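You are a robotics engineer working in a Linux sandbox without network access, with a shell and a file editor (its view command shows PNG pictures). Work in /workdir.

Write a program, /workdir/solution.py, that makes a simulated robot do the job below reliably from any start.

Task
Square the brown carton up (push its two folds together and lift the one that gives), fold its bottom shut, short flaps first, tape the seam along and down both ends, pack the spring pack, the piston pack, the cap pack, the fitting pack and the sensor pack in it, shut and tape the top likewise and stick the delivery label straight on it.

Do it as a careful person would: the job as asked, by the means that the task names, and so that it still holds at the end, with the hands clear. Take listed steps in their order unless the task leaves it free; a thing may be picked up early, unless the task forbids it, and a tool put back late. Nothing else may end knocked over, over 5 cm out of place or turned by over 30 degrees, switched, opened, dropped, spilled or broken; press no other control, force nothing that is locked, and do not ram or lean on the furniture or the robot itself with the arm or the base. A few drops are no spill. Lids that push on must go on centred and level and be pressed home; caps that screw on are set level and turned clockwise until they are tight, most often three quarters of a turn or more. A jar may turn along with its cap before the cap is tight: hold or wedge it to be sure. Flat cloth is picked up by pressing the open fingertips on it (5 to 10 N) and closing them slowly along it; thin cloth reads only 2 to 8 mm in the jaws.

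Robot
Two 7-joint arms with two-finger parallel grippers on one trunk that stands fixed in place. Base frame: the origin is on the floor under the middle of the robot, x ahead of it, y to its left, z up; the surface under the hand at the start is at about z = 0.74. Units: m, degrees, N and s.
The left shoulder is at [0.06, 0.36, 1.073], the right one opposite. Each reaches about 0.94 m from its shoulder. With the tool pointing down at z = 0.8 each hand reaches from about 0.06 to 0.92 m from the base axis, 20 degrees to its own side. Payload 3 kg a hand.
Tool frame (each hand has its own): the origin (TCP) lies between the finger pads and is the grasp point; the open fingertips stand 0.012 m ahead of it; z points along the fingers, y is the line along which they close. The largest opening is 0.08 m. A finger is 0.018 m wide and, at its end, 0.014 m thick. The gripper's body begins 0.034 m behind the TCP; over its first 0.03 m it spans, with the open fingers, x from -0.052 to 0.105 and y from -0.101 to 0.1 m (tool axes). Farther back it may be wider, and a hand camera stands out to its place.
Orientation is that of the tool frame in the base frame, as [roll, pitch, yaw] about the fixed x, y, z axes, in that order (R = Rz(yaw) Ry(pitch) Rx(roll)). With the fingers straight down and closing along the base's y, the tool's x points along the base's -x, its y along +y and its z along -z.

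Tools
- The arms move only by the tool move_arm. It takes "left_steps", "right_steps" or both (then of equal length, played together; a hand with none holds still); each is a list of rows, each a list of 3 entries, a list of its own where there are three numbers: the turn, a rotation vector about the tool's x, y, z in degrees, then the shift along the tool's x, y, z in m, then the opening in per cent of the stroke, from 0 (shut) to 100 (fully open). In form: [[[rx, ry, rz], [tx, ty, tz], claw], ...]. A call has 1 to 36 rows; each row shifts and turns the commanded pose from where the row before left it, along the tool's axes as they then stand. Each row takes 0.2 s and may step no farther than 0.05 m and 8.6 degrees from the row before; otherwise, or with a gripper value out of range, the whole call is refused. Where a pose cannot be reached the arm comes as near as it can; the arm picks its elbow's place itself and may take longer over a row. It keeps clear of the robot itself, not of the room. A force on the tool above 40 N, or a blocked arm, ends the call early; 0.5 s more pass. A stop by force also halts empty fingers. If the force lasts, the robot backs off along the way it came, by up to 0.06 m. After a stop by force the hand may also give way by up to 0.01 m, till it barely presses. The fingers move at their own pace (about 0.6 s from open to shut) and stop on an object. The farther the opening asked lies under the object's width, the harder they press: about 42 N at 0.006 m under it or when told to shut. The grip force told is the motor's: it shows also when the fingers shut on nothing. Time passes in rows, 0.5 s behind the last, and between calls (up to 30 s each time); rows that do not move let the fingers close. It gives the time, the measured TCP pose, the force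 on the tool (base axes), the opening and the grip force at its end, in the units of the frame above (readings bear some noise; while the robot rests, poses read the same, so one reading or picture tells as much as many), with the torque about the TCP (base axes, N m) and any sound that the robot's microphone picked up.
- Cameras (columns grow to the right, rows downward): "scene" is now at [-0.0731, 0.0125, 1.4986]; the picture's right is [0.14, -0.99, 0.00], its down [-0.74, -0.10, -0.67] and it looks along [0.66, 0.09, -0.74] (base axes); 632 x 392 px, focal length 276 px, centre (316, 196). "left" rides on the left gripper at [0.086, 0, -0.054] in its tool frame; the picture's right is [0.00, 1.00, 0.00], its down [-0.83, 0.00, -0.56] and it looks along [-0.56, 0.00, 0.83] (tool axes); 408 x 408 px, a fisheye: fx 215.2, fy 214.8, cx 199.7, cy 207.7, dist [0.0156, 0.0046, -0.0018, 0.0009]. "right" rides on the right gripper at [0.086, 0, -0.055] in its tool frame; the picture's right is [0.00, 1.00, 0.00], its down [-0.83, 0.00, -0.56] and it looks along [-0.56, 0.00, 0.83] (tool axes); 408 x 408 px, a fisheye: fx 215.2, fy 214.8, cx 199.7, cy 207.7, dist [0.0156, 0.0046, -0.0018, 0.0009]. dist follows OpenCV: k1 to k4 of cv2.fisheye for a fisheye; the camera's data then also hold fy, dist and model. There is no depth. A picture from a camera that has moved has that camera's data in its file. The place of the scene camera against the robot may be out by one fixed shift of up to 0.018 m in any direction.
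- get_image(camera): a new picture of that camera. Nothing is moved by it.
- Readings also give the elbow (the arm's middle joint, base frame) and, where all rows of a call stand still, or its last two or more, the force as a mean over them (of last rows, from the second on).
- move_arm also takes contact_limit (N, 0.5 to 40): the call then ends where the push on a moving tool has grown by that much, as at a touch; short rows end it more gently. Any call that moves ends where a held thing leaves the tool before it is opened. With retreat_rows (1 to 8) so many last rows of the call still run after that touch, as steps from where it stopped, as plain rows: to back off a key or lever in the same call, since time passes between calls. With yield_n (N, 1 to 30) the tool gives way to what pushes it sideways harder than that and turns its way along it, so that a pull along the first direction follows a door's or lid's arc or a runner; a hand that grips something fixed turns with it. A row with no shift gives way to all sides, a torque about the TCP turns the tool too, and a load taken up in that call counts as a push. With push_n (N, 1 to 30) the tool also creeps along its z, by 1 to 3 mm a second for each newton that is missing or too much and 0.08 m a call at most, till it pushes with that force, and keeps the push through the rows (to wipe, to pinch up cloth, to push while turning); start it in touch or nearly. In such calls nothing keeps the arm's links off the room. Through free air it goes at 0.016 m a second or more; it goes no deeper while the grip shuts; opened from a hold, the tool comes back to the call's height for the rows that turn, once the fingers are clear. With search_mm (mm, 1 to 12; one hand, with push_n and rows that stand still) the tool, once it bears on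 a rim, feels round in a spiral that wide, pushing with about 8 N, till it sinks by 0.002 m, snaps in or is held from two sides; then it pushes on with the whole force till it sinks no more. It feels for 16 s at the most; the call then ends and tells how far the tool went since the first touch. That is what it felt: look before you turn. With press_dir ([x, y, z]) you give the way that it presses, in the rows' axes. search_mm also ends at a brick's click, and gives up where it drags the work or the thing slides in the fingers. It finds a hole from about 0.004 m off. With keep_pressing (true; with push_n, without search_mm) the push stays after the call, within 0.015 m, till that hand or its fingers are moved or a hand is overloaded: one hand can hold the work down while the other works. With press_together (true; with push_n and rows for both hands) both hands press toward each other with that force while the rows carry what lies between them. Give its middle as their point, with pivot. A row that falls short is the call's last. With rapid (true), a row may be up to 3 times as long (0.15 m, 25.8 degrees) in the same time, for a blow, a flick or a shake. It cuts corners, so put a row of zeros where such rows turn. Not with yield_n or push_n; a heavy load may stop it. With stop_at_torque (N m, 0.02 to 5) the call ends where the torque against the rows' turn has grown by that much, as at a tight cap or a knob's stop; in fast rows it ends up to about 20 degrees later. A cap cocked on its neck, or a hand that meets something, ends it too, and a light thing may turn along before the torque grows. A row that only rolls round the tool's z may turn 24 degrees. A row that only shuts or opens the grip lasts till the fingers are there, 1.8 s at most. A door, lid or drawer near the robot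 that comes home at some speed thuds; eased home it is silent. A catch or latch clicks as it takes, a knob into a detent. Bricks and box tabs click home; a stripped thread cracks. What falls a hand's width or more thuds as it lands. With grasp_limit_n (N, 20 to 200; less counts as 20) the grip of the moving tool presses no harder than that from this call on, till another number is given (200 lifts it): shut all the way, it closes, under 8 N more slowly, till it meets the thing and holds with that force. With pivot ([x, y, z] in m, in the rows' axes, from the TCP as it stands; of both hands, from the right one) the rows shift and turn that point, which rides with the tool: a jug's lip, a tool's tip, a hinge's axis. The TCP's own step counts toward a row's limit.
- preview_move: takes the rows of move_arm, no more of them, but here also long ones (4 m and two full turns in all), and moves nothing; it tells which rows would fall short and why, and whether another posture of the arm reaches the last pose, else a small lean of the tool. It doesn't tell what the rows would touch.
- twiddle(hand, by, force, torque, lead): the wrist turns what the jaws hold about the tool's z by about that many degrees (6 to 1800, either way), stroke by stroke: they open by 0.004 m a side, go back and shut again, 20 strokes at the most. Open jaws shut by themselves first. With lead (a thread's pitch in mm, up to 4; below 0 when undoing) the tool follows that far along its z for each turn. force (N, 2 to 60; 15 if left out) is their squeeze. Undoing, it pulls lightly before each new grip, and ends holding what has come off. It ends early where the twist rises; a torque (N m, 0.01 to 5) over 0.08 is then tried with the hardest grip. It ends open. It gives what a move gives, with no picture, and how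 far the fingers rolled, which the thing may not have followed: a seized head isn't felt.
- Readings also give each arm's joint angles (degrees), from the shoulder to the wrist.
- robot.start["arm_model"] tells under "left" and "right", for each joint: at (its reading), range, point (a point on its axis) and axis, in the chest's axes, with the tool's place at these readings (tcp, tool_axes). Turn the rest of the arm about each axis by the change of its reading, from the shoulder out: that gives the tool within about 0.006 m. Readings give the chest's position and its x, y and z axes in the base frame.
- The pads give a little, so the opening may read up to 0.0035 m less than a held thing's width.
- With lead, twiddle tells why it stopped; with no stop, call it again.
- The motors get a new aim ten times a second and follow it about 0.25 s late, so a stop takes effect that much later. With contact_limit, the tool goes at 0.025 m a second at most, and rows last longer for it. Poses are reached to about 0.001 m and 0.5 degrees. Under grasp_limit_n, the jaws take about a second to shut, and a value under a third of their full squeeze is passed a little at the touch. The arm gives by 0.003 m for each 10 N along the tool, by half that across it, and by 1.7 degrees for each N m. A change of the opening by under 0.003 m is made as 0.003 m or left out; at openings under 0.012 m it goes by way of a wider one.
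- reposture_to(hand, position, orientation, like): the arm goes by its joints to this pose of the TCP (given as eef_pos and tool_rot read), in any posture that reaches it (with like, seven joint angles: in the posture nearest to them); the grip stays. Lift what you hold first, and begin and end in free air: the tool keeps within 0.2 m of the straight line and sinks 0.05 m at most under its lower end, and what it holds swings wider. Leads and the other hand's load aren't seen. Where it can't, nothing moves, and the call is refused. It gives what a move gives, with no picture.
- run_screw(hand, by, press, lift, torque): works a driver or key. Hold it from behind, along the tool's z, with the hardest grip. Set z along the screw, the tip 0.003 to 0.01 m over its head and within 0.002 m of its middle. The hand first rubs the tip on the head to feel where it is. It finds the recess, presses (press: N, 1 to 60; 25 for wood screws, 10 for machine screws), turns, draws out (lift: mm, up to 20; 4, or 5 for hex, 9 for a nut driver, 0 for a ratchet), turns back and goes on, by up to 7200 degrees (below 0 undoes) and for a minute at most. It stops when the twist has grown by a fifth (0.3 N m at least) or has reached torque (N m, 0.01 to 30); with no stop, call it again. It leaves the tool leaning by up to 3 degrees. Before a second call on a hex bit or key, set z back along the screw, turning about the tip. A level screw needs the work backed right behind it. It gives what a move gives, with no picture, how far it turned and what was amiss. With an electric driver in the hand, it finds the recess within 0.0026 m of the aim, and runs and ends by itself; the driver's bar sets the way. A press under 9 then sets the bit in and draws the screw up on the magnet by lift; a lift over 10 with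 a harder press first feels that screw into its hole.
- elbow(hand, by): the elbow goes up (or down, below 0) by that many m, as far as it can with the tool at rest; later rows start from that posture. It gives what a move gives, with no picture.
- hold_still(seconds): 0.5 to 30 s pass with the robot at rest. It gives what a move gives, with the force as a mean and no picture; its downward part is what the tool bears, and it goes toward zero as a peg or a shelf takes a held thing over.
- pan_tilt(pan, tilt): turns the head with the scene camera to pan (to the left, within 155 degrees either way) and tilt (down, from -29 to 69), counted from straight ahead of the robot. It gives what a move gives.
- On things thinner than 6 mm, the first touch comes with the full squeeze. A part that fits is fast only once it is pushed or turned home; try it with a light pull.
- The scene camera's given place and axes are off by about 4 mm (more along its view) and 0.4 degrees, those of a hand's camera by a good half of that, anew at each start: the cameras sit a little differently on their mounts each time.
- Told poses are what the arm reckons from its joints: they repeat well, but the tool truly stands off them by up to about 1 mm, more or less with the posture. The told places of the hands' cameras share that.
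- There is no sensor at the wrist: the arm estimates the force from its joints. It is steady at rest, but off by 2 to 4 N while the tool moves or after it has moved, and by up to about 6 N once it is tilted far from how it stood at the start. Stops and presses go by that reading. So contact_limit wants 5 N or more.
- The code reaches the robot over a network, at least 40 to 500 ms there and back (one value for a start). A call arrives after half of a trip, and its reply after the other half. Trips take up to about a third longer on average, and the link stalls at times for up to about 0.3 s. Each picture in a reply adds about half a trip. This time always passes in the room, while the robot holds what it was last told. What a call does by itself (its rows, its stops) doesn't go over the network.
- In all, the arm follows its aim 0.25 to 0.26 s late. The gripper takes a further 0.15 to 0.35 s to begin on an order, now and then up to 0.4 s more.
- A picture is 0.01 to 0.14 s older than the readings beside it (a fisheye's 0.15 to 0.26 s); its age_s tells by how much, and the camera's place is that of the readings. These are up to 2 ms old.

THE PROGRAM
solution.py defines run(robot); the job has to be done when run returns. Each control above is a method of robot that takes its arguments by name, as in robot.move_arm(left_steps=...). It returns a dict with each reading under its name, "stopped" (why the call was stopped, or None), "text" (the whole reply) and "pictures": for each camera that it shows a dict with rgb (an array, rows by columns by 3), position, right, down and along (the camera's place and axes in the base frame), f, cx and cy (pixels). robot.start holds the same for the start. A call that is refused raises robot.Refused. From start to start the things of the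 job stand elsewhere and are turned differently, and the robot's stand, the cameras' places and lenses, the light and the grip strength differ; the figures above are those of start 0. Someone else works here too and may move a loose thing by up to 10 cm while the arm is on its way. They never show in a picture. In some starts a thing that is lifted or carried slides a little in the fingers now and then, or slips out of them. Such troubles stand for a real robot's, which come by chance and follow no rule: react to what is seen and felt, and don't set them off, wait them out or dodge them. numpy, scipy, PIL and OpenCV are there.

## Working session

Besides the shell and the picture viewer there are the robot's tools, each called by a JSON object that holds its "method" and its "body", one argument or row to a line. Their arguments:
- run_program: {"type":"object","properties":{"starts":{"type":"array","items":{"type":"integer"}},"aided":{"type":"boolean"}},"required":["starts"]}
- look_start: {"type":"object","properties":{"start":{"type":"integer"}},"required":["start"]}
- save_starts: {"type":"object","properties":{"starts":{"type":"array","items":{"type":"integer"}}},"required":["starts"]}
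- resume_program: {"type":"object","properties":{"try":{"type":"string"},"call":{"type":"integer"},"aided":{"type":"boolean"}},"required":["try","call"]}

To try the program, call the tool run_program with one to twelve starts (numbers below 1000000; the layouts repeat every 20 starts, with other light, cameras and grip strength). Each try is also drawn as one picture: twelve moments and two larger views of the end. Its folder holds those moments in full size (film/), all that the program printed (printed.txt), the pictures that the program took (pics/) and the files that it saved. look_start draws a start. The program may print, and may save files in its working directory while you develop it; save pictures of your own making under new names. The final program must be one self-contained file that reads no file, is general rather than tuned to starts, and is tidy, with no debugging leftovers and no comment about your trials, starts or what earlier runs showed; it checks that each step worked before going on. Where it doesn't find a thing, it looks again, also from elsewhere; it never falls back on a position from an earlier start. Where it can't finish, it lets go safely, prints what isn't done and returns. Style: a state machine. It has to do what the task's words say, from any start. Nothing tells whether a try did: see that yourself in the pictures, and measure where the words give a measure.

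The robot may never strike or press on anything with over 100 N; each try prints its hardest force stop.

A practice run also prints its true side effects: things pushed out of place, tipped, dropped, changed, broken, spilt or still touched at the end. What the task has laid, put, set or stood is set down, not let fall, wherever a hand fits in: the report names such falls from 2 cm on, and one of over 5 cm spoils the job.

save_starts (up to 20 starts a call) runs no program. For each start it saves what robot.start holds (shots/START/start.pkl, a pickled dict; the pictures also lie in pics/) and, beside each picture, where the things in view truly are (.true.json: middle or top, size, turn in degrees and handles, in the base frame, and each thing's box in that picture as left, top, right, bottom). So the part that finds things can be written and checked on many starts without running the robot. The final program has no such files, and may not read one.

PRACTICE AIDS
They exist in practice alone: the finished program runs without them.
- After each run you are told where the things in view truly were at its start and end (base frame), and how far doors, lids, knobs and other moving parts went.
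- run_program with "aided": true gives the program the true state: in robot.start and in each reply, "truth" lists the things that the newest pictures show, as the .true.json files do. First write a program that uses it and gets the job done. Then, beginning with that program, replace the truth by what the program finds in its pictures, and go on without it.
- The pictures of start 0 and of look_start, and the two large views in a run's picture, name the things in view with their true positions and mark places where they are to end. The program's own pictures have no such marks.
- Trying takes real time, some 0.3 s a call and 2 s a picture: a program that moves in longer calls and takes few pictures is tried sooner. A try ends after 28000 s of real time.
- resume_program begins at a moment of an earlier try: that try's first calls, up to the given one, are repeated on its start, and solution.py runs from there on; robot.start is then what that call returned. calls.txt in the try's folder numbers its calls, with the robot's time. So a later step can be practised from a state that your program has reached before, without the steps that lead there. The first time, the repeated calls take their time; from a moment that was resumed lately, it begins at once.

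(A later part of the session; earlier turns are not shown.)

```bash
cd /workdir; cat src/30_arms* src/40_scene*
```

```text
# ------------------------------------------------------------------ motion

TWIST_MIDDLE = {"left": -45, "right": 45}


def swing_twist(hand, axes):
    """Splits an orientation into the lean of the fingers and the wrist's turn within its range."""
    axis = np.cross(-Z, axes[:, 2])
    size = np.linalg.norm(axis)
    swing = axis / max(size, 1e-9) * math.degrees(math.atan2(size, -axes[2, 2]))
    camera = turn(swing, -1) @ axes[:, 0]
    twist = math.degrees(math.atan2(-camera[1], -camera[0]))
    return np.append(swing, TWIST_MIDDLE[hand] + wrap(twist - TWIST_MIDDLE[hand]))


def between(hand, first, last, count):
    """Even steps from one pose to another that never wind the wrist past its range."""
    places = np.linspace(first.at, last.at, count + 1)[1:]
    angles = np.linspace(swing_twist(hand, first.axes), swing_twist(hand, last.axes), count + 1)[1:]
    opening = first.opening if last.opening is None else last.opening
    return [Pose(at, turn(a[:3], 1) @ turn(Z, a[3]) @ DOWN, opening) for at, a in zip(places, angles)]


def steps_needed(hand, first, last, step):
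    change = swing_twist(hand, last.axes) - swing_twist(hand, first.axes)
    turning = np.linalg.norm(change[:3]) + abs(change[3])
    return max(1, math.ceil(np.linalg.norm(last.at - first.at) / step), math.ceil(turning / 8.4))


def row(first, last):
    """The row of move_arm that leads from one pose to the next."""
    return [Rotation.from_matrix(first.axes.T @ last.axes).as_rotvec(degrees=True).tolist(),
            ((last.at - first.at) @ first.axes).tolist(), float(np.clip(100 * last.opening / OPEN, 0, 100))]


def deviation(first, last):
    turned = Rotation.from_matrix(first.axes.T @ last.axes).magnitude()
    return np.linalg.norm(first.at - last.at), math.degrees(turned)


class Trouble(Exception):
    """A step did not go as it should."""


class Arms:
    """Leads the hands through poses and keeps track of where they were last told to be."""

    def __init__(self, robot):
        self.robot, self.reading = robot, robot.start
        self.aims = {hand: self.pose(hand) for hand in HANDS}
        self.easy_posture = {hand: self.reading[f"{hand}_joint angles"] for hand in HANDS}
        self.casts = {}
        self.lost_hold, self.short = False, []  # a load fell; the hands whose joints held them back
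        self.heard = ""                     # during the last move

    def pose(self, hand):
        axes = Rotation.from_euler("xyz", self.reading[f"{hand}_tool_rot"], degrees=True).as_matrix()
        return Pose(vec(*self.reading[f"{hand}_eef_pos"]), axes, self.reading[f"{hand}_opening"])

    def force(self, hand):
        return vec(*self.reading[f"{hand}_ft_force"])

    def opening(self, hand):
        return self.reading[f"{hand}_opening"]

    def resync(self, hand):
        self.aims[hand] = self.pose(hand).opened(self.aims[hand].opening)

    def move(self, ways, step=0.045, **options):
        """Plays equally long lists of poses, given by hand. True if a contact limit ended it."""
        hands, stations = list(ways), list(zip(*ways.values()))
        self.heard = ""
        while stations:
            steps = [tuple(self.aims[hand] for hand in hands)]
            for station in stations:
                legs = list(zip(hands, steps[-1], station))
                count = max(steps_needed(*leg, step * 1.01) for leg in legs)
                steps += zip(*(between(*leg, count) for leg in legs))
            if self.play(dict(zip(hands, zip(*steps[:37]))), options):
                return True
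            stations = steps[37:]
        return False

    def lead(self, hand, *poses, **options):
        return self.move({hand: poses}, **options)

    def lead_both(self, way, **options):
        """Plays the poses that a function gives for the left (1) and the right (-1) side."""
        return self.move({hand: way(SIDE[hand]) for hand in HANDS}, **options)

    def play(self, ways, options):
        rows = {f"{hand}_steps": [row(*leg) for leg in zip(way, way[1:])] for hand, way in ways.items()}
        self.aims.update({hand: way[-1] for hand, way in ways.items()})
        self.reading = self.robot.move_arm(**rows, **options)
        self.heard += self.reading.get("heard", "")
        stop = self.reading["stopped"]
        self.lost_hold = "left the tool" in (stop or "")
        self.short = [hand for hand in ways if any(f"{hand} hand out of reach" in key for key in self.reading)]
        misses = {hand: deviation(self.aims[hand], self.pose(hand)) for hand in HANDS}
        for hand, (shift, turned) in misses.items():
            if stop or hand in self.short or shift > 0.007 + 0.0004 * np.linalg.norm(self.force(hand)) or turned > 5:
                self.resync(hand)
        if stop and ("contact_limit" not in options or self.lost_hold):
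            raise Trouble(stop)
        if not stop and any(misses[hand][0] > 0.02 or misses[hand][1] > 8 for hand in ways):
            raise Trouble("a hand did not get to its pose")
        return bool(stop)

    def bear_down(self, hand, depth, give):
        """Lowers a hand by that depth, or till what it bears on makes the arm give by so much."""
        while True:
            lag = self.pose(hand).at[2] - self.aims[hand].at[2]
            step = min(depth, give - lag, 0.004)
            if step < 0.001:
                break
            self.lead(hand, *[self.aims[hand].shifted(-step * Z)] * 3)
            depth -= step
        if lag < 0.0015:
            raise Trouble("the hand found nothing to bear down on")

    def wait(self, seconds):
        self.reading = self.robot.hold_still(seconds=seconds)

    def jaws(self, hands, opening, force=200):
        """Opens or shuts the jaws and waits till they are there or hold something."""
        for _ in range(3):
            self.move({hand: [self.aims[hand].opened(opening)] * 3 for hand in hands}, grasp_limit_n=force)
            if all(abs(self.opening(hand) - opening) < 0.002 and opening > 0
                   or self.reading[f"{hand}_gripper_force"] > 12 for hand in hands):
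                return

    def grip(self, hands, size, tolerance, force=200):
        self.jaws(hands, 0.0, force)
        if any(abs(self.opening(hand) - size) > tolerance for hand in hands):
            raise Trouble("the jaws did not close on what they were to hold")

    def reposture(self, hand, like, height=0.0):
        """Moves the joints till they stand most like the given ones; the hand only rises, if under the height."""
        x, y, z = self.reading[f"{hand}_eef_pos"]
        try:
            self.reading = self.robot.reposture_to(hand=hand, position=[x, y, max(z, height)],
                                                   orientation=self.reading[f"{hand}_tool_rot"], like=list(like))
        except self.robot.Refused:
            self.reading = self.robot.elbow(hand=hand, by=0.15)
        self.resync(hand)

    def ease(self, hand):
        """Brings an arm whose joints have drifted back to a plain, elbow-up posture."""
        joints = self.reading[f"{hand}_joint angles"]
        if abs(joints[2]) > 50 or abs(joints[4]) > 100 or joints[5] < 5:
            self.reposture(hand, self.easy_posture[hand])

    def swing_out(self):
        """Swings the right elbow out, so that the left hand has room under that forearm."""
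        joints = self.reading["right_joint angles"]
        self.reposture("right", (joints[0] + joints[2] - 60, 45, 65, joints[3], -35, joints[5], joints[6] + 20))

    def look(self, *hands):
        """A view from each of the hands, in which the other hand is masked as well."""
        self.move({hand: [self.aims[hand]] for hand in hands})
        views = []
        for hand in hands:
            self.resync(hand)
            view = View(self.robot.get_image(camera=hand)["pictures"][hand], self.pose(hand))
            view.hide(hand_faces(self.pose(HANDS[1 - HANDS.index(hand)]), HAND_PARTS))
            if hand not in self.casts:
                self.casts[hand] = view.table_cast()
            views.append(view.balance(self.casts[hand]))
        return views


# ---------------------------------------------------------------- planning

SHOULDER = {hand: vec(0.06, 0.36 * SIDE[hand], 1.073) for hand in HANDS}
WRIST, ARM_REACH = 0.207, 0.795         # wrist behind the TCP, and its reach from the shoulder
PUSHES = (((-0.031, 0.02), (-0.042, 0.007)), ((0.012, 0.007), (-0.029, 0.007)),
          ((0.015, 0.012), (0.0, 0.012), (0.016, 0.012), (0.016, 0.0035)))     # the first packs' ways, as (along, floor)


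@functools.lru_cache
def hand_points(opening):
    """Points along the edges of all parts of a hand, in the tool's axes."""
    faces = hand_faces(Pose(vec(0, 0, 0), np.eye(3)), list(HAND_PARTS) + finger_parts(opening)).reshape(-1, 6, 4, 3)
    edges = [np.linspace(a, b, 2 + int(np.linalg.norm(b - a) / 0.02))
             for face in faces[:, :4].reshape(-1, 4, 3) for a, b in zip(face, np.roll(face, 1, 0))]
    return np.unique(np.vstack(edges).round(4), axis=0)


def clearance(points, blocks):
    return min((block.clearance(points) for block in blocks), default=1.0)


def hand_clearance(pose, blocks):
    opening = OPEN if pose.opening is None else round(pose.opening, 3)
    return clearance(hand_points(opening) @ pose.axes.T + pose.at, blocks)


def stretch_margin(hand, pose):
    """How far the wrist stays inside the arm's reach."""
    return ARM_REACH - np.linalg.norm(pose.backed(WRIST).at - SHOULDER[hand])


def within_reach(hand, pose):
    return pose.shifted(min(0, stretch_margin(hand, pose) - 0.015) * X)


def reach_margin(hand, pose):
    """Likewise, but none if the wrist would have to turn too far."""
    wrist = pose.backed(WRIST).at - SHOULDER[hand]
    twist = swing_twist(hand, pose.axes)[3] - math.degrees(math.atan2(wrist[1], wrist[0]))
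    return stretch_margin(hand, pose) if abs(twist - TWIST_MIDDLE[hand]) < 155 else -1.0


def safest(options, margins, cost, enough):
    """Of the options whose margins all suffice the cheapest, else the one that lacks least."""
    best, best_margin = None, -math.inf
    for option in sorted(options, key=cost):
        margin = enough
        for value in margins(option):
            margin = min(margin, value)
            if margin <= best_margin:
                break
        else:
            best, best_margin = option, margin
            if margin >= enough:
                break
    return best, best_margin


def spots(xs, ys, yaws):
    return [Spot(*values) for values in itertools.product(xs, ys, yaws)]


def spots_between(first, last, count):
    return [Spot(*values) for values in np.linspace(first, last, count + 1)[1:]]


def packing_way(box, pack, packed):
    """Where a held pack goes among the packed ones, as (along, left, floor) in turn; or None.

    The hand only fits in near the middle, so the first three packs push each other
    toward the near end, and the last two go on top of them.
    """
    def margins(station):
        lying = landed(box, pack, *station)
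        yield WALL - 2 * CARD - lying.top
        yield hand_clearance(packing_pose(box, pack, *station).opened(pack.width + 0.009), [other.block() for other in packed])
        yield min((other.block().gap(lying.block()) for other in packed if other.top > lying.floor + 0.004), default=1.0)
        if lying.floor > 2 * CARD:
            yield max(-other.block().clearance(lying.spot.point()[None]) - 0.012 for other in packed if other.top == lying.floor)

    def cost(station):
        lying = landed(box, pack, *station)
        return lying.floor + min((other.spot.distance(lying.spot) for other in packed if other.top == lying.floor), default=0.0)
    if len(packed) < len(PUSHES):
        way = [(along, -0.012, floor) for along, floor in PUSHES[len(packed)]]
        if min(margins((*way[0][:2], 2 * CARD))) > -0.006:
            return way
    floors = [2 * CARD] + [other.top for other in packed]
    options = itertools.product(np.arange(-0.042, 0.016, 0.003), (-0.012, -0.02, -0.03, -0.004), floors)
    station, margin = safest(options, margins, cost, -0.003)
    return [station] if margin > -0.006 else None


class Scene:
    """Where the things on the table were last seen, and where there is room to work."""

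    def __init__(self):
        self.area = self.leaflet = self.label = None
        self.gun = None                                     # where it belongs
        self.packs = {pack.name: pack for pack in PACKS}    # those not yet packed, in their order
        self.upset = set()                                  # those that may lie on another face
        self.carton = None                                  # its spot and its faces
        self.opening = self.work = self.taping = None       # where the carton is to be for each task

    def survey(self, views):
        """Finds all things and plans the work; True if they are all there."""
        area = table_area(views)
        self.leaflet, flat = find_leaflet(views, area), find_flat(views)
        if not self.leaflet or not flat:
            return False
        self.area = area * (GROUND_X[:, None] < self.leaflet[0])
        self.carton = flat, flat_block(flat).faces()
        self.gun = find_gun(views, self.gun)[0]
        self.label = find_label(views, self.area, self.label)
        if not self.gun or not self.label or len(self.find_packs(views, self.packs)) < len(self.packs):
            return False
        self.opening, self.work, self.taping = self.opening_spot(), self.work_spot(), self.taping_spot()
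        return True

    def find_packs(self, views, names):
        """Looks for the named packs on the table and returns the names of those it finds."""
        views = [copy.copy(view) for view in views]

        def hide(*solids):
            for view, faces in itertools.product(views, solids):
                view.hide(faces)
        hide(*(block.faces() for block in (*gun_blocks(self.gun), *self.feeder_blocks())))
        if bounds(*self.carton).height[1] > 2 * FLAT[2]:
            hide(self.carton[1])
        found = []
        for name in sorted(names, key=lambda n: self.packs[n].colour == WHITE):
            pack = self.packs[name]
            if pack.colour == WHITE:
                hide(*(other.block().faces() for other in self.packs.values() if other.spot and other != pack))
            pack = find_pack(views, pack.ways_to_lie() if name in self.upset else [pack], self.area)
            if pack and self.table_margin(pack.spot.point()[None]) > 0:
                self.packs[name] = pack
                found.append(name)
        return found

    def table_margin(self, points):
        """How far the points stay inside the table's usable part."""
        return read_plan(cv2.distanceTransform(self.area.astype(np.uint8), cv2.DIST_L2, 3) * CELL, points).min()

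    def feeder_blocks(self):
        return [feeder_block(self.label), label_block(self.label, FEEDER[2])]

    def fixtures(self):
        """What has to stay in its place."""
        return self.feeder_blocks() + list(gun_blocks(self.gun)) + leaflet_blocks(*self.leaflet)

    def clutter(self):
        """What might be taken for card."""
        return [pack.block() for pack in self.packs.values() if pack.spot and pack.colour[0] > 0] + list(gun_blocks(self.gun))

    def obstacles(self, but=None):
        packs = [pack.block() for pack in self.packs.values() if pack.spot and pack.name != but]
        return packs + [bounds(*self.carton)] + self.fixtures()

    def opening_spot(self):
        """Where the flat carton has room to be opened."""
        fixtures, now = self.fixtures(), self.carton[0]

        def margins(flat):
            wall = wall_spot(flat)
            yield self.table_margin(wall.point()[None]) - 0.07
            yield reach_margin("left", fold_stop(wall, 2))
            for pose in (fold_nest(wall, 10, -0.015, 0.006), fold_stop(wall, 88, 0.01), fold_push(wall, 2, -0.008)):
                yield hand_clearance(pose, fixtures) + 0.004
            yield min(flat_block(flat).gap(block) for block in fixtures)
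            yield clearance(edge_points(lying_faces(wall, 122)).reshape(-1, 3), fixtures)
        options = spots(np.arange(0.56, 0.72, 0.01), np.arange(-0.36, -0.04, 0.005), (0, -8, 8))
        return safest(options, margins, lambda s: abs(s.x - 0.59) + abs(s.y - now.y) + 0.003 * abs(s.yaw), 0.015)[0]

    def work_spot(self):
        """Where the standing carton is folded, turned over and packed."""
        fixtures = self.fixtures()

        def margins(box):
            yield self.table_margin(box.point()[None]) - 0.085
            yield stretch_margin("left", packing_pose(box, PACKS[0], -0.042, -0.015, 0.007)) - 0.02
            for side in (1, -1):
                for pose in (squeeze_pose(box.point(0.045, 0, 0.092), box, side, 0, 0.015),
                             squeeze_pose(box.point(-0.045, 0, 0.165), box, side, -180, 0.015),
                             squeeze_pose(box.point(0.05, 0, 0.168), box, side, -90, 0.015),
                             long_flap_pose(box, True, side, -42, 0.02), short_flap_pose(box, True, side, 0)):
                    yield hand_clearance(pose, fixtures) + 0.005
            yield clearance(Standing(box, True, left=-45, right=-45).faces().reshape(-1, 3), fixtures) - 0.02
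        options = spots(np.arange(0.55, 0.67, 0.01), np.arange(-0.3, -0.04, 0.01), (0,))
        return safest(options, margins, lambda s: s.distance(Spot(0.58, -0.18, 0)), 0.01)[0]

    def taping_spot(self):
        """Where the gun gets at both ends; the nearer the robot, the more the box has to turn."""
        fixtures = self.fixtures()

        def margins(box):
            yield self.table_margin(box.point(-0.078)[None]) - 0.01
            yield clearance(Standing(box, True, 90, 90, 90, 90, 90).faces().reshape(-1, 3), fixtures) - 0.03
            far = roller_pose(box, True, 0.145, -0.055, 8)
            yield stretch_margin("right", far)
            yield hand_clearance(far, leaflet_blocks(*self.leaflet)) + 0.005
            yield clearance(box.point(0.245, 0, 0.145)[None], fixtures) + 0.005
        options = [Spot(x, y, np.interp(x, [0.53, 0.65], [28, 16]))
                   for x in np.arange(0.53, 0.66, 0.01) for y in np.arange(-0.26, -0.1, 0.01)]
        return safest(options, margins, lambda s: s.distance(Spot(0.6, -0.2, 0)), 0.015)[0]

    def work_zones(self):
        """The room that the carton and the hands at work on it will take up, the open box's last."""
        way = [flat_block(spot) for spot in spots_between(self.carton[0], self.opening, 3)]
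        return way + [Block(self.opening, (-0.135, 0.135), (-0.25, 0.255), (0, 0.001)),
                      Block(self.taping, (-0.17, 0.19), span(0.23), (0, 0.001)),
                      Block(self.work, (-0.17, 0.19), span(0.28), (0, 0.2))]

    def grasp(self, pack, blocks, for_packing):
        """The best way to take a pack, as (turn, tilt), or None."""
        def margins(option):
            pose = pack_grasp(pack, *option)
            yield reach_margin("left", pose)
            yield hand_clearance(pose, blocks)

        def cost(option):
            twist = swing_twist("left", pack_grasp(pack, *option).axes)[3]
            return abs(option[1] - 10) + 30 * (option[0] % 180 > 0) + abs(twist) / 10
        turns = (0, 180) if for_packing or pack.length > 0.065 else (0, 90, 180, 270)
        tilts = (PACKING_TILT,) if for_packing else (0, PACKING_TILT, 40, -20)
        option, margin = safest(itertools.product(turns, tilts), margins, cost, 0.008)
        return option if margin > 0.003 else None

    def packable(self, pack, box_zone, moved=None):
        """Whether the pack can be taken when its turn comes, maybe with another one moved."""
        packs = {**self.packs, **({moved.name: moved} if moved else {})}
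        later = list(packs.values())[list(packs).index(pack.name) + 1:]
        return bool(self.grasp(pack, [other.block() for other in later] + [box_zone] + self.fixtures(), True))

    def in_the_way(self, pack, zones):
        return any(zone.gap(pack.block()) < 0 for zone in zones) or not self.packable(pack, zones[-1])

    def staged(self, pack, grasp, zones):
        """The pack at a place outside the zones from which it can be packed, or None."""
        now, blocks = pack.spot, self.obstacles(pack.name)
        ready = [other for other in self.packs.values() if other != pack and not self.in_the_way(other, zones)]

        def margins(moved):
            block, pose = moved.block(), pack_grasp(moved, *grasp)
            yield reach_margin("left", pose)
            yield hand_clearance(pose, blocks)
            yield min(zone.gap(block) for zone in zones[-4:])
            yield min(other.gap(block) for other in blocks + zones[:-4]) - 0.015
            yield self.table_margin(block.rim()) - 0.01
            for other in [moved] + ready:
                yield 1.0 if self.packable(other, zones[-1], moved) else -1.0
        places = [s for s in spots(np.arange(0.38, 0.86, 0.02), np.arange(-0.05, 0.5, 0.02), (0,))
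                  if clearance(s.point()[None], zones + blocks) > 0.03 and self.table_margin(s.point()[None]) > 0.035]
        options = [pack.at(s._replace(yaw=now.yaw + turned)) for s in places for turned in range(-180, 180, 45)]
        moved, margin = safest(options, margins, lambda p: p.spot.distance(now) + abs(p.spot.yaw - now.yaw) / 1500, 0.008)
        return moved if margin > 0.003 else None

    def drag(self, pack):
        """The hand, the pose and the shift that draw a hemmed-in pack into the open, or None."""
        blocks = self.obstacles(pack.name)

        def has_room(shift):
            block, halfway = pack.shifted(shift).block(), pack.shifted(shift / 2).block()
            return (self.table_margin(block.rim()) > 0.01 and min(other.gap(block) for other in blocks) > -0.003
                    and min(other.gap(halfway) for other in blocks if other.height[0] < 0.05) > -0.008)

        def margins(option):
            hand, pose, shift = option
            for share in (0, 1, 0.5):
                yield reach_margin(hand, pose.shifted(share * shift)) + 0.004
                yield hand_clearance(pose.shifted(share * shift), blocks)
        costs = {}
        for shift in (length * heading(way) for length in (0.035, 0.06, 0.09, 0.12) for way in range(60, 301, 20)):
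            if has_room(shift):
                freed = self.grasp(pack.shifted(shift), blocks, False)
                if freed or shift[0] < -0.03:
                    costs[tuple(shift)] = shift[0] + 1.2 * np.linalg.norm(shift) + (not freed)
        touches = [(hand, drag_pose(pack, *angles)) for hand in HANDS
                   for angles in itertools.product(range(0, 360, 20), (90, -90), (10, 17))]
        options = [(hand, pose, vec(*shift)) for hand, pose in touches
                   if min(margins((hand, pose, vec(0, 0, 0)))) > 0.002 for shift in costs]
        option, margin = safest(options, margins, lambda o: costs[tuple(o[2])], 0.008)
        return option if margin > 0.002 else None

    def gun_in_place(self, gun, side):
        return side > 0 and gun.distance(self.gun) < 0.03 and abs(wrap(gun.yaw - self.gun.yaw)) < 15

    def gun_margins(self, pose):
        """How well the right hand gets to a pose at the gun, between the wall and the other things."""
        edge = GROUND_Y[self.area.any(0)].min()
        wall = Block(Spot(0.5, edge, 0), span(2), (-1, -0.01), (0, 1))
        yield reach_margin("right", pose)
        yield reach_margin("right", pose.at_height(1.07))
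        yield hand_clearance(pose, [wall, bounds(*self.carton)] + leaflet_blocks(*self.leaflet))

    def gun_end(self, gun, side):
        """Which way the camera points to take the gun by its end, and the margin for that."""
        return safest((-1, 1), lambda toward: self.gun_margins(gun_end_grasp(gun, side, toward)), lambda t: 0, 0.02)

    def gun_drag(self, gun, side):
        """The pose and the shift that draw the gun into the open."""
        def margins(shift):
            yield self.table_margin(gun.point(0.02)[None] + shift) - 0.05
            yield self.gun_end(gun.shifted(shift), side)[1]
        shifts = [self.gun.point() + vec(x, y, 0) - gun.point() for x in (-0.08, -0.04, 0, 0.04) for y in (-0.12, -0.06, 0, 0.06)]
        shift = safest(shifts, margins, np.linalg.norm, 0.04)[0]
        poses = [gun_press(gun, side, azimuth) for azimuth in range(0, 360, 30)]
        pose, margin = safest(poses, lambda p: (*self.gun_margins(p), *self.gun_margins(p.shifted(shift))),
                              lambda p: p.axes[0, 0], 0.02)
        if margin < 0:
            raise Trouble("the hand cannot get at the tape gun")
        return pose, shift

    def route(self, hand, start, goal, load=0.0):
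        """Up, across over all that stands on the table, and down; a load hangs so far below.

        Low down near its shoulder a hand is in line with its forearm, so it rises to turn there.
        """
        blocks = self.obstacles()
        near = min(np.linalg.norm((pose.at - SHOULDER[hand])[:2]) for pose in (start, goal)) < 0.46
        lowest = 0.98 if near and deviation(start, goal)[1] > 30 else min(start.at[2], goal.at[2], 1.16)
        for height in np.arange(lowest, 1.17, 0.02):
            way = [pose.at_height(max(height, pose.at[2])) for pose in (start, goal)]
            poses = between(hand, *way, 16)
            below = np.array([p.at + 0.05 * heading(a) - load * Z for p in poses for a in range(0, 360, 45)])
            if min(hand_clearance(p, blocks) for p in poses) > 0.015 and (not load or clearance(below, blocks) > 0.01):
                break
        return way + [goal]
```

```bash
cd /workdir; sed -n 1,380p src/50_job*
```

```text
# ----------------------------------------------------------------- the job

STEPS = ("squaring the carton up", "folding its bottom shut", "taping its bottom", "packing",
         "folding its top shut", "taping its top", "sticking the label on")
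SURVEY = (((0.57, 0.12, 1.1), (0.57, -0.28, 1.1)), ((0.72, 0.2, 1.05), (0.72, -0.45, 1.05)),
          ((0.7, -0.05, 1.07), (0.5, -0.5, 1.05)), ((0.5, 0.28, 1.05), (0.62, -0.2, 1.1)))
HOVER = 0.13                            # from this high a hand takes a last look at its target
TRIES = {"clear": 20, "align": 14, "inspect": 14, "crease": 6, "pack": 20,      # entries allowed; others have four
         "tape": 6, "restore_gun": 16, "check_seam": 10}
FALLBACK = {"crack": "align", "square": "align", "stand": "align",              # where to go on after trouble
            "crease": "inspect", "shut": "inspect", "tape": "restore_gun", "label": "check_label"}


class Job:
    """The state machine: each state does one step and returns the state to follow."""

    def __init__(self, robot):
        self.arms, self.scene = Arms(robot), Scene()
        self.wall, self.skew = None, FLAT_SKEW  # the carton while it lies
        self.box = None                     # and once it stands
        self.packed = []                    # the packs as they lie in it
        self.carrying = ()                  # the hands that bear a load
        self.has_gun = self.rubbed = False
        self.done = 0                       # how many of the STEPS are done
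        self.entries = collections.Counter()

    def run(self, state):
        """Goes through the states; one that meets trouble lets go and begins anew."""
        while state:
            self.entries[state.__name__] += 1
            if self.entries[state.__name__] > TRIES.get(state.__name__, 4):
                break
            try:
                state = state()
            except (Trouble, self.arms.robot.Refused) as trouble:
                print(f"Trouble in state {state.__name__}: {trouble}")
                self.let_go()
                state = getattr(self, FALLBACK.get(state.__name__, state.__name__))
        self.let_go()
        print("Not done: " + ", ".join(STEPS[self.done:]) if STEPS[self.done:] else "The job is done.")

    def finished(self, steps):
        if steps > self.done:
            self.done = steps
            self.entries.clear()

    # -- getting about

    def travel(self, goals, load=0.0):
        """Takes hands to their goals; an arm whose joints wind up on the way is unwound and goes on."""
        arms = self.arms
        for tries_left in (2, 1, 0):
            try:
                return arms.move({hand: self.scene.route(hand, arms.aims[hand], goal, load) for hand, goal in goals.items()})
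            except Trouble:
                if not tries_left or not arms.short or arms.lost_hold:
                    raise
                for hand in arms.short:
                    arms.reposture(hand, arms.easy_posture[hand], 1.08)

    def go(self, hand, goal, load=0.0):
        self.travel({hand: goal}, load)

    def go_both(self, goal):
        """Takes both hands to the poses that a function gives for each side."""
        self.travel({hand: goal(SIDE[hand]) for hand in HANDS})

    def go_alone(self, hand, goal):
        """Takes one hand to a pose and the other one out of its way."""
        self.go_both(lambda side: goal if side == SIDE[hand] else aside_pose(side))

    def let_go(self):
        """Sets down whatever the hands bear, opens them and lifts them clear."""
        arms = self.arms
        for step in (self.return_gun, self.lower_load, self.release,
                     *(functools.partial(self.go, hand, aside_pose(SIDE[hand])) for hand in ("left", "right", "left"))):
            try:
                step()
            except (Trouble, arms.robot.Refused) as trouble:
                print(f"Trouble in letting go: {trouble}")

    def lower_load(self):
        hands, self.carrying = self.carrying, ()
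        if hands and not self.arms.lost_hold and all(self.arms.opening(hand) > 0.0015 for hand in hands):
            drop = min(self.arms.aims[hand].at[2] for hand in hands) - TABLE - 0.02
            self.arms.move({hand: [self.arms.aims[hand].shifted(-drop * Z)] for hand in hands}, contact_limit=7)

    def release(self):
        arms = self.arms
        for hand in HANDS:
            if arms.aims[hand].opening < arms.opening(hand) - 0.002:
                arms.jaws([hand], min(OPEN, arms.opening(hand) + 0.012))
        arms.move({hand: [arms.aims[hand].backed(0.03 * (arms.aims[hand].at[2] < 1.03))] for hand in HANDS}, step=0.015)

    # -- looking

    def look_round(self, places):
        self.arms.move({hand: [Pose(vec(*at), DOWN, OPEN)] for hand, at in zip(HANDS, places)})
        return self.arms.look(*HANDS)

    def see_carton(self, faces, guess, shapes, spread):
        """Looks at the carton from both sides and fits a model to it; if need be, from elsewhere too."""
        views = []
        for viewpoint in (guess, guess._replace(yaw=guess.yaw - 25), guess._replace(yaw=guess.yaw + 25)):
            self.go_both(lambda side: park_pose(viewpoint, side))
            for hand in HANDS:
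                self.arms.ease(hand)
            views += self.arms.look(*HANDS)
            for view, block in itertools.product(views[-2:], self.scene.clutter()):
                view.hide(block.faces(), 0)
            spot, values, quality = find_carton(views, faces, guess, shapes, spread)
            if quality > 0.65:
                self.scene.carton = spot, faces(spot, *values)
                return spot, values
        raise Trouble("the carton was not found")

    def expect_lying(self, wall, skew):
        self.wall, self.skew = wall, skew
        self.scene.carton = wall, lying_faces(wall, skew)

    def see_lying(self):
        shapes = [[skew] for skew in (self.skew, 6, 30, 52, 75)]
        self.wall, (skew,) = self.see_carton(lying_faces, self.wall, shapes, [15])
        self.skew = max(skew, FLAT_SKEW)

    def expect_box(self, **changes):
        self.box = self.box._replace(**changes)
        self.scene.carton = self.box.spot, self.box.faces()

    def see_box(self, **changes):
        self.expect_box(**changes)
        upright = self.box.upright
        shapes = [self.box[2:], (80, 0, 0, 0, 0), (90, -45, -45, 20, 20), (90, 40, 40, 86, 86), (90, 90, 90, 90, 90)]
        spot, angles = self.see_carton(lambda s, *a: Standing(s, upright, *a).faces(), self.box.spot, shapes,
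                                       (8, 14, 14, 14, 14))
        self.box = Standing(spot, upright, angles[0], *np.clip(angles[1:], -90, 90))

    def see_pack(self, hand, pack):
        """Looks at a pack from where the hand is; it has to be about where it was thought to be."""
        if not self.scene.find_packs(self.arms.look(hand), [pack.name]):
            self.scene.packs[pack.name] = pack.at(None)
            raise Trouble(f"the {pack.name} is not where it was")
        return self.scene.packs[pack.name]

    def find_lost_packs(self):
        scene, views = self.scene, []
        for places in SURVEY + (None,):
            lost = [name for name, pack in scene.packs.items() if not pack.spot]
            if not lost:
                return
            if not places:
                raise Trouble(f"the {lost[0]} was not found")
            views += self.look_round(places)
            scene.find_packs(views, lost)

    # -- handling packs

    def pick(self, pack, grasp):
        """Takes a pack with the left hand; None if it turns out to lie elsewhere."""
        self.go_alone("left", pack_grasp(pack, *grasp).shifted(HOVER * Z))
        seen = self.see_pack("left", pack)
        if seen.spot.distance(pack.spot) > 0.008 or abs(seen.spot.yaw - pack.spot.yaw) > 8 or seen.height != pack.height:
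            return None
        pose = pack_grasp(seen, *grasp)
        self.scene.upset.add(pack.name)
        self.arms.lead("left", pose.shifted(0.03 * Z))
        if self.arms.lead("left", pose, contact_limit=10):
            raise Trouble(f"the fingers met something on their way to the {pack.name}")
        self.arms.grip(["left"], gripped_size(pack, grasp[0]) - 0.001, 0.005, 30)
        self.scene.packs[pack.name] = pack.at(None)
        self.carrying = ("left",)
        self.arms.lead("left", self.arms.aims["left"].shifted(0.02 * Z), step=0.01)
        return seen

    def restage(self, pack, grasp, moved):
        if not self.pick(pack, grasp):
            return
        pose = pack_grasp(moved, *grasp)
        self.go("left", pose.opened(None).shifted(0.025 * Z), pack.height)
        self.arms.lead("left", pose.opened(None).shifted(-0.001 * Z), contact_limit=7)
        self.arms.jaws(["left"], pose.opening)
        self.carrying = ()
        self.scene.packs[pack.name] = moved
        self.scene.upset.discard(pack.name)
        self.arms.lead("left", pose.shifted(HOVER * Z))
        self.see_pack("left", moved)

    def drag(self, pack, hand, pose, shift):
        self.go_alone(hand, pose.shifted(HOVER * Z))
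        error = self.see_pack(hand, pack).spot.point() - pack.spot.point()
        if np.linalg.norm(error) > 0.008:
            return
        pose = self.press(hand, pose.shifted(error))
        self.arms.lead(hand, pose.shifted(shift), step=0.01)
        self.scene.packs[pack.name] = pack.shifted(error + shift)
        self.arms.lead(hand, pose.shifted(shift + HOVER * Z))
        self.see_pack(hand, self.scene.packs[pack.name])

    def press(self, hand, pose):
        """Lowers the hand on what it should touch at the pose and presses on it lightly."""
        self.arms.lead(hand, pose.shifted(0.015 * Z))
        if not self.arms.lead(hand, pose.shifted(-0.007 * Z), contact_limit=6):
            raise Trouble("the fingers found nothing to press on")
        pose = pose.at_height(self.arms.aims[hand].at[2] - 0.003)
        self.arms.lead(hand, pose)
        return pose

    def make_room(self, packs, zones):
        """Moves one of the packs out of the way; False if none can be moved."""
        scene = self.scene
        for pack in packs:
            grasp = scene.grasp(pack, scene.obstacles(pack.name), False)
            moved = grasp and scene.staged(pack, grasp, zones)
            if moved:
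                self.restage(pack, grasp, moved)
                return True
        for pack in packs:
            plan = scene.drag(pack)
            if plan:
                self.drag(pack, *plan)
                return True
        return False

    # -- states: making room

    def survey(self):
        views = []
        for places in SURVEY:
            views += self.look_round(places)
            if len(views) > 2 and self.scene.survey(views):
                self.wall = wall_spot(self.scene.carton[0])
                return self.clear
        raise Trouble("not all things were found")

    def clear(self):
        """Moves the packs that lie where the carton is to be worked on, one each time."""
        self.find_lost_packs()
        scene, zones = self.scene, self.scene.work_zones()
        if self.make_room([pack for pack in scene.packs.values() if scene.in_the_way(pack, zones)], zones):
            return self.clear
        return self.align

    def align(self):
        """Looks how far the lying carton is open; if it is flat, slides it to where it has room."""
        self.see_lying()
        if self.skew > 60:
            return self.stand
        goal, flat = self.scene.opening, flat_spot(self.wall)
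        leeway = self.entries["align"]
        if self.skew > 25 or flat.distance(goal) < 0.005 * leeway and abs(flat.yaw - goal.yaw) < 1.5 * leeway:
            return self.square if self.skew > 7 else self.crack
        self.go_alone("right", flat_press(flat, 0.03))
        rise = self.press("right", flat_press(flat, 0)).at[2] - flat_press(flat, 0).at[2]
        self.arms.lead("right", *(flat_press(spot, rise) for spot in spots_between(flat, goal, 8)), step=0.01)
        self.expect_lying(wall_spot(goal), self.skew)
        return self.align

    # -- states: erecting the carton

    def crack(self):
        """Pushes the two folds together and lifts the one that gives."""
        wall, arms = self.wall, self.arms

        def hands(skew, depth, standoff=0.0):
            return lambda side: fold_stop(wall, 2, standoff) if side > 0 else fold_push(wall, skew, depth)
        self.go_both(lambda side: hands(2, -0.007, 0.006)(side).shifted(0.025 * Z))
        arms.lead_both(lambda side: [hands(2, -0.007, 0.006)(side)], step=0.01)
        for way in (((2, 0.015), (2, 0.026)), ((2.5, 0.026), (3, 0.026), (4, 0.026), (6, 0.026)),
                    ((10, 0.022), (20, 0.014), (30, 0.008), (45, 0.005), (30, 0), (15, 0), (10, -0.01))):
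            arms.lead_both(lambda side: [hands(*stage)(side) for stage in way], step=0.006)
        arms.lead("left", fold_stop(wall, 2, 0.006))
        self.expect_lying(wall, 12)
        return self.align

    def square(self):
        """Raises the fold and bends the carton over past square, so that it stays open."""
        wall, skew, arms = self.wall, self.skew, self.arms

        def hands(angle, standoff, push, gap):
            return lambda side: fold_stop(wall, angle, standoff) if side > 0 else fold_nest(wall, angle, push, gap)
        self.go_both(lambda side: hands(skew, 0.008, -0.015, 0.006)(side).shifted(0.025 * Z))
        arms.lead_both(lambda side: [hands(skew, 0.008, -0.015, 0.006)(side), hands(skew, 0, 0, 0.006)(side)], step=0.01)
        self.expect_lying(wall, 90)
        arms.lead_both(lambda side: [hands(angle, 0, 0.003, np.interp(angle, [76, 90], [0.006, -0.008]))(side)
                                     for angle in sweep(skew, 90, 2.5)])
        away = fold_stop(wall, 90, 0.008)
        arms.lead("left", away, away.at_height(1.05), aside_pose(1))

        def bent(angle):
            slid = wall.shifted(-wall.left * np.interp(angle, [120, 133], [0, 0.025]))
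            return fold_nest(slid, angle, 0.003, np.interp(angle, [95, 120], [-0.008, -0.002]), np.interp(angle, [110, 133], [15, 9]))
        arms.lead("right", *map(bent, sweep(90, 133, 3)))
        arms.lead("right", bent(133).shifted(0.1 * Z - 0.08 * wall.left), step=0.01)
        self.expect_lying(wall.shifted(-0.025 * wall.left), 73)
        return self.align

    def stand(self):
        """Lifts the open sleeve by a bottom flap and stands it up, bottom uppermost."""
        wall, skew, arms, goal = self.wall, self.skew, self.arms, self.scene.work
        grip = hoist_pose(wall, skew)
        self.go_alone("left", grip.backed(0.05))
        arms.lead("left", grip, step=0.02)
        arms.grip(["left"], CARD, 0.002, 60)
        self.carrying = ("left",)
        standing = hanging_pose(goal, skew)
        way = [Pose(grip.at + (standing.at - grip.at) * angle / 90, turn(wall.left, angle) @ grip.axes)
               .at_height(TABLE + 0.24 * sin(angle) + 0.16 * cos(angle) + 0.045) for angle in range(0, 91, 15)]
        arms.lead("left", *way, standing.shifted(0.045 * Z), standing.shifted(0.02 * Z), step=0.025)
        arms.lead("left", standing, step=0.005)
        arms.jaws(["left"], 0.04)
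        self.carrying = ()
        self.box = Standing(goal, False, skew)
        return self.splay

    def splay(self):
        """Holds the carton square by its long flaps and bends these out of the short ones' way."""
        self.see_box()
        box, arms, goal = self.box, self.arms, self.scene.work

        def pinch(side, angle, spot=goal, skew=90.0, lift=0.0):
            return pinch_pose(spot, box.upright, side, angle, skew, lift)

        def bend(first, last):
            arms.lead_both(lambda side: [pinch(side, angle, lift=np.interp(-angle, [42, 80], [0, 0.08]) * box.upright)
                                         for angle in sweep(first, last, 5)])
        first = {1: min(box.left, 0), -1: min(box.right, 0)}
        self.go_both(lambda side: pinch(side, first[side], box.spot, box.skew).opened(0.05).backed(0.045))
        if arms.lead_both(lambda side: [pinch(side, first[side], box.spot, box.skew)], contact_limit=12):
            raise Trouble("the fingers met the edge of a long flap")
        arms.grip(HANDS, CARD, 0.002, 60)
        self.carrying = HANDS
        arms.lead_both(lambda side: [pinch(side, first[side], spot, box.skew + (90 - box.skew) * k / 4)
                                     for k, spot in enumerate(spots_between(box.spot, goal, 4), 1)], step=0.01)
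        if not box.upright or not box.is_splayed():
            bend(max(first.values()), -90)
            if not box.upright:
                arms.wait(8)
            bend(-90, -42)
            first = {1: -42, -1: -42}
        arms.jaws(HANDS, 0.03)
        self.carrying = ()
        arms.lead_both(lambda side: [pinch(side, first[side]).backed(0.06)])
        self.expect_box(spot=goal, skew=90, left=first[1], right=first[-1])
        return self.inspect

    def inspect(self):
        """Looks at the open carton and names what it needs next."""
        self.see_box()
        box, goal = self.box, self.scene.work
        if abs(box.skew - 90) > 6 or not box.is_splayed() or box.spot.distance(goal) > 0.025 or abs(box.spot.yaw - goal.yaw) > 6:
            return self.splay
        self.finished(1)
        if box.upright and self.scene.packs:
            return self.pack
        return self.crease if min(box.near, box.far) < 30 else self.shut

    # -- states: shutting and taping

    def crease(self):
        """Presses on a short flap's edge, which keeps the carton from sliding, and draws it inward."""
        box, upright = self.box.spot, self.box.upright
        end, first = (1, self.box.far) if self.box.far < 30 else (-1, self.box.near)
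        first *= first > 10
        edge = short_flap_pose(box, upright, end, first)
        self.go_alone("right", edge.shifted(0.02 * Z))
        depth = self.press("right", edge).at[2] - edge.at[2] - 0.001
        way = [short_flap_pose(box, upright, end, angle, depth + np.interp(angle, [10, 40], [0, 0.003]))
               for angle in (first, *sweep(first, 92, 5))]
        if self.arms.lead("right", *way, contact_limit=25):
            raise Trouble("the fingers slipped off the short flap")
        way = [short_flap_pose(box, upright, end, angle, 0.002) for angle in sweep(92, 44, 8)]
        self.arms.lead("right", *way, way[-1].shifted(0.03 * Z), step=0.02)
        self.expect_box(**{"far" if end > 0 else "near": 44})
        return self.inspect

    def shut(self):
        """Holds the short flaps down and folds the long ones over them."""
        box, upright, arms = self.box.spot, self.box.upright, self.arms

        def long_flap(side, angles, standoff=0.0):
```

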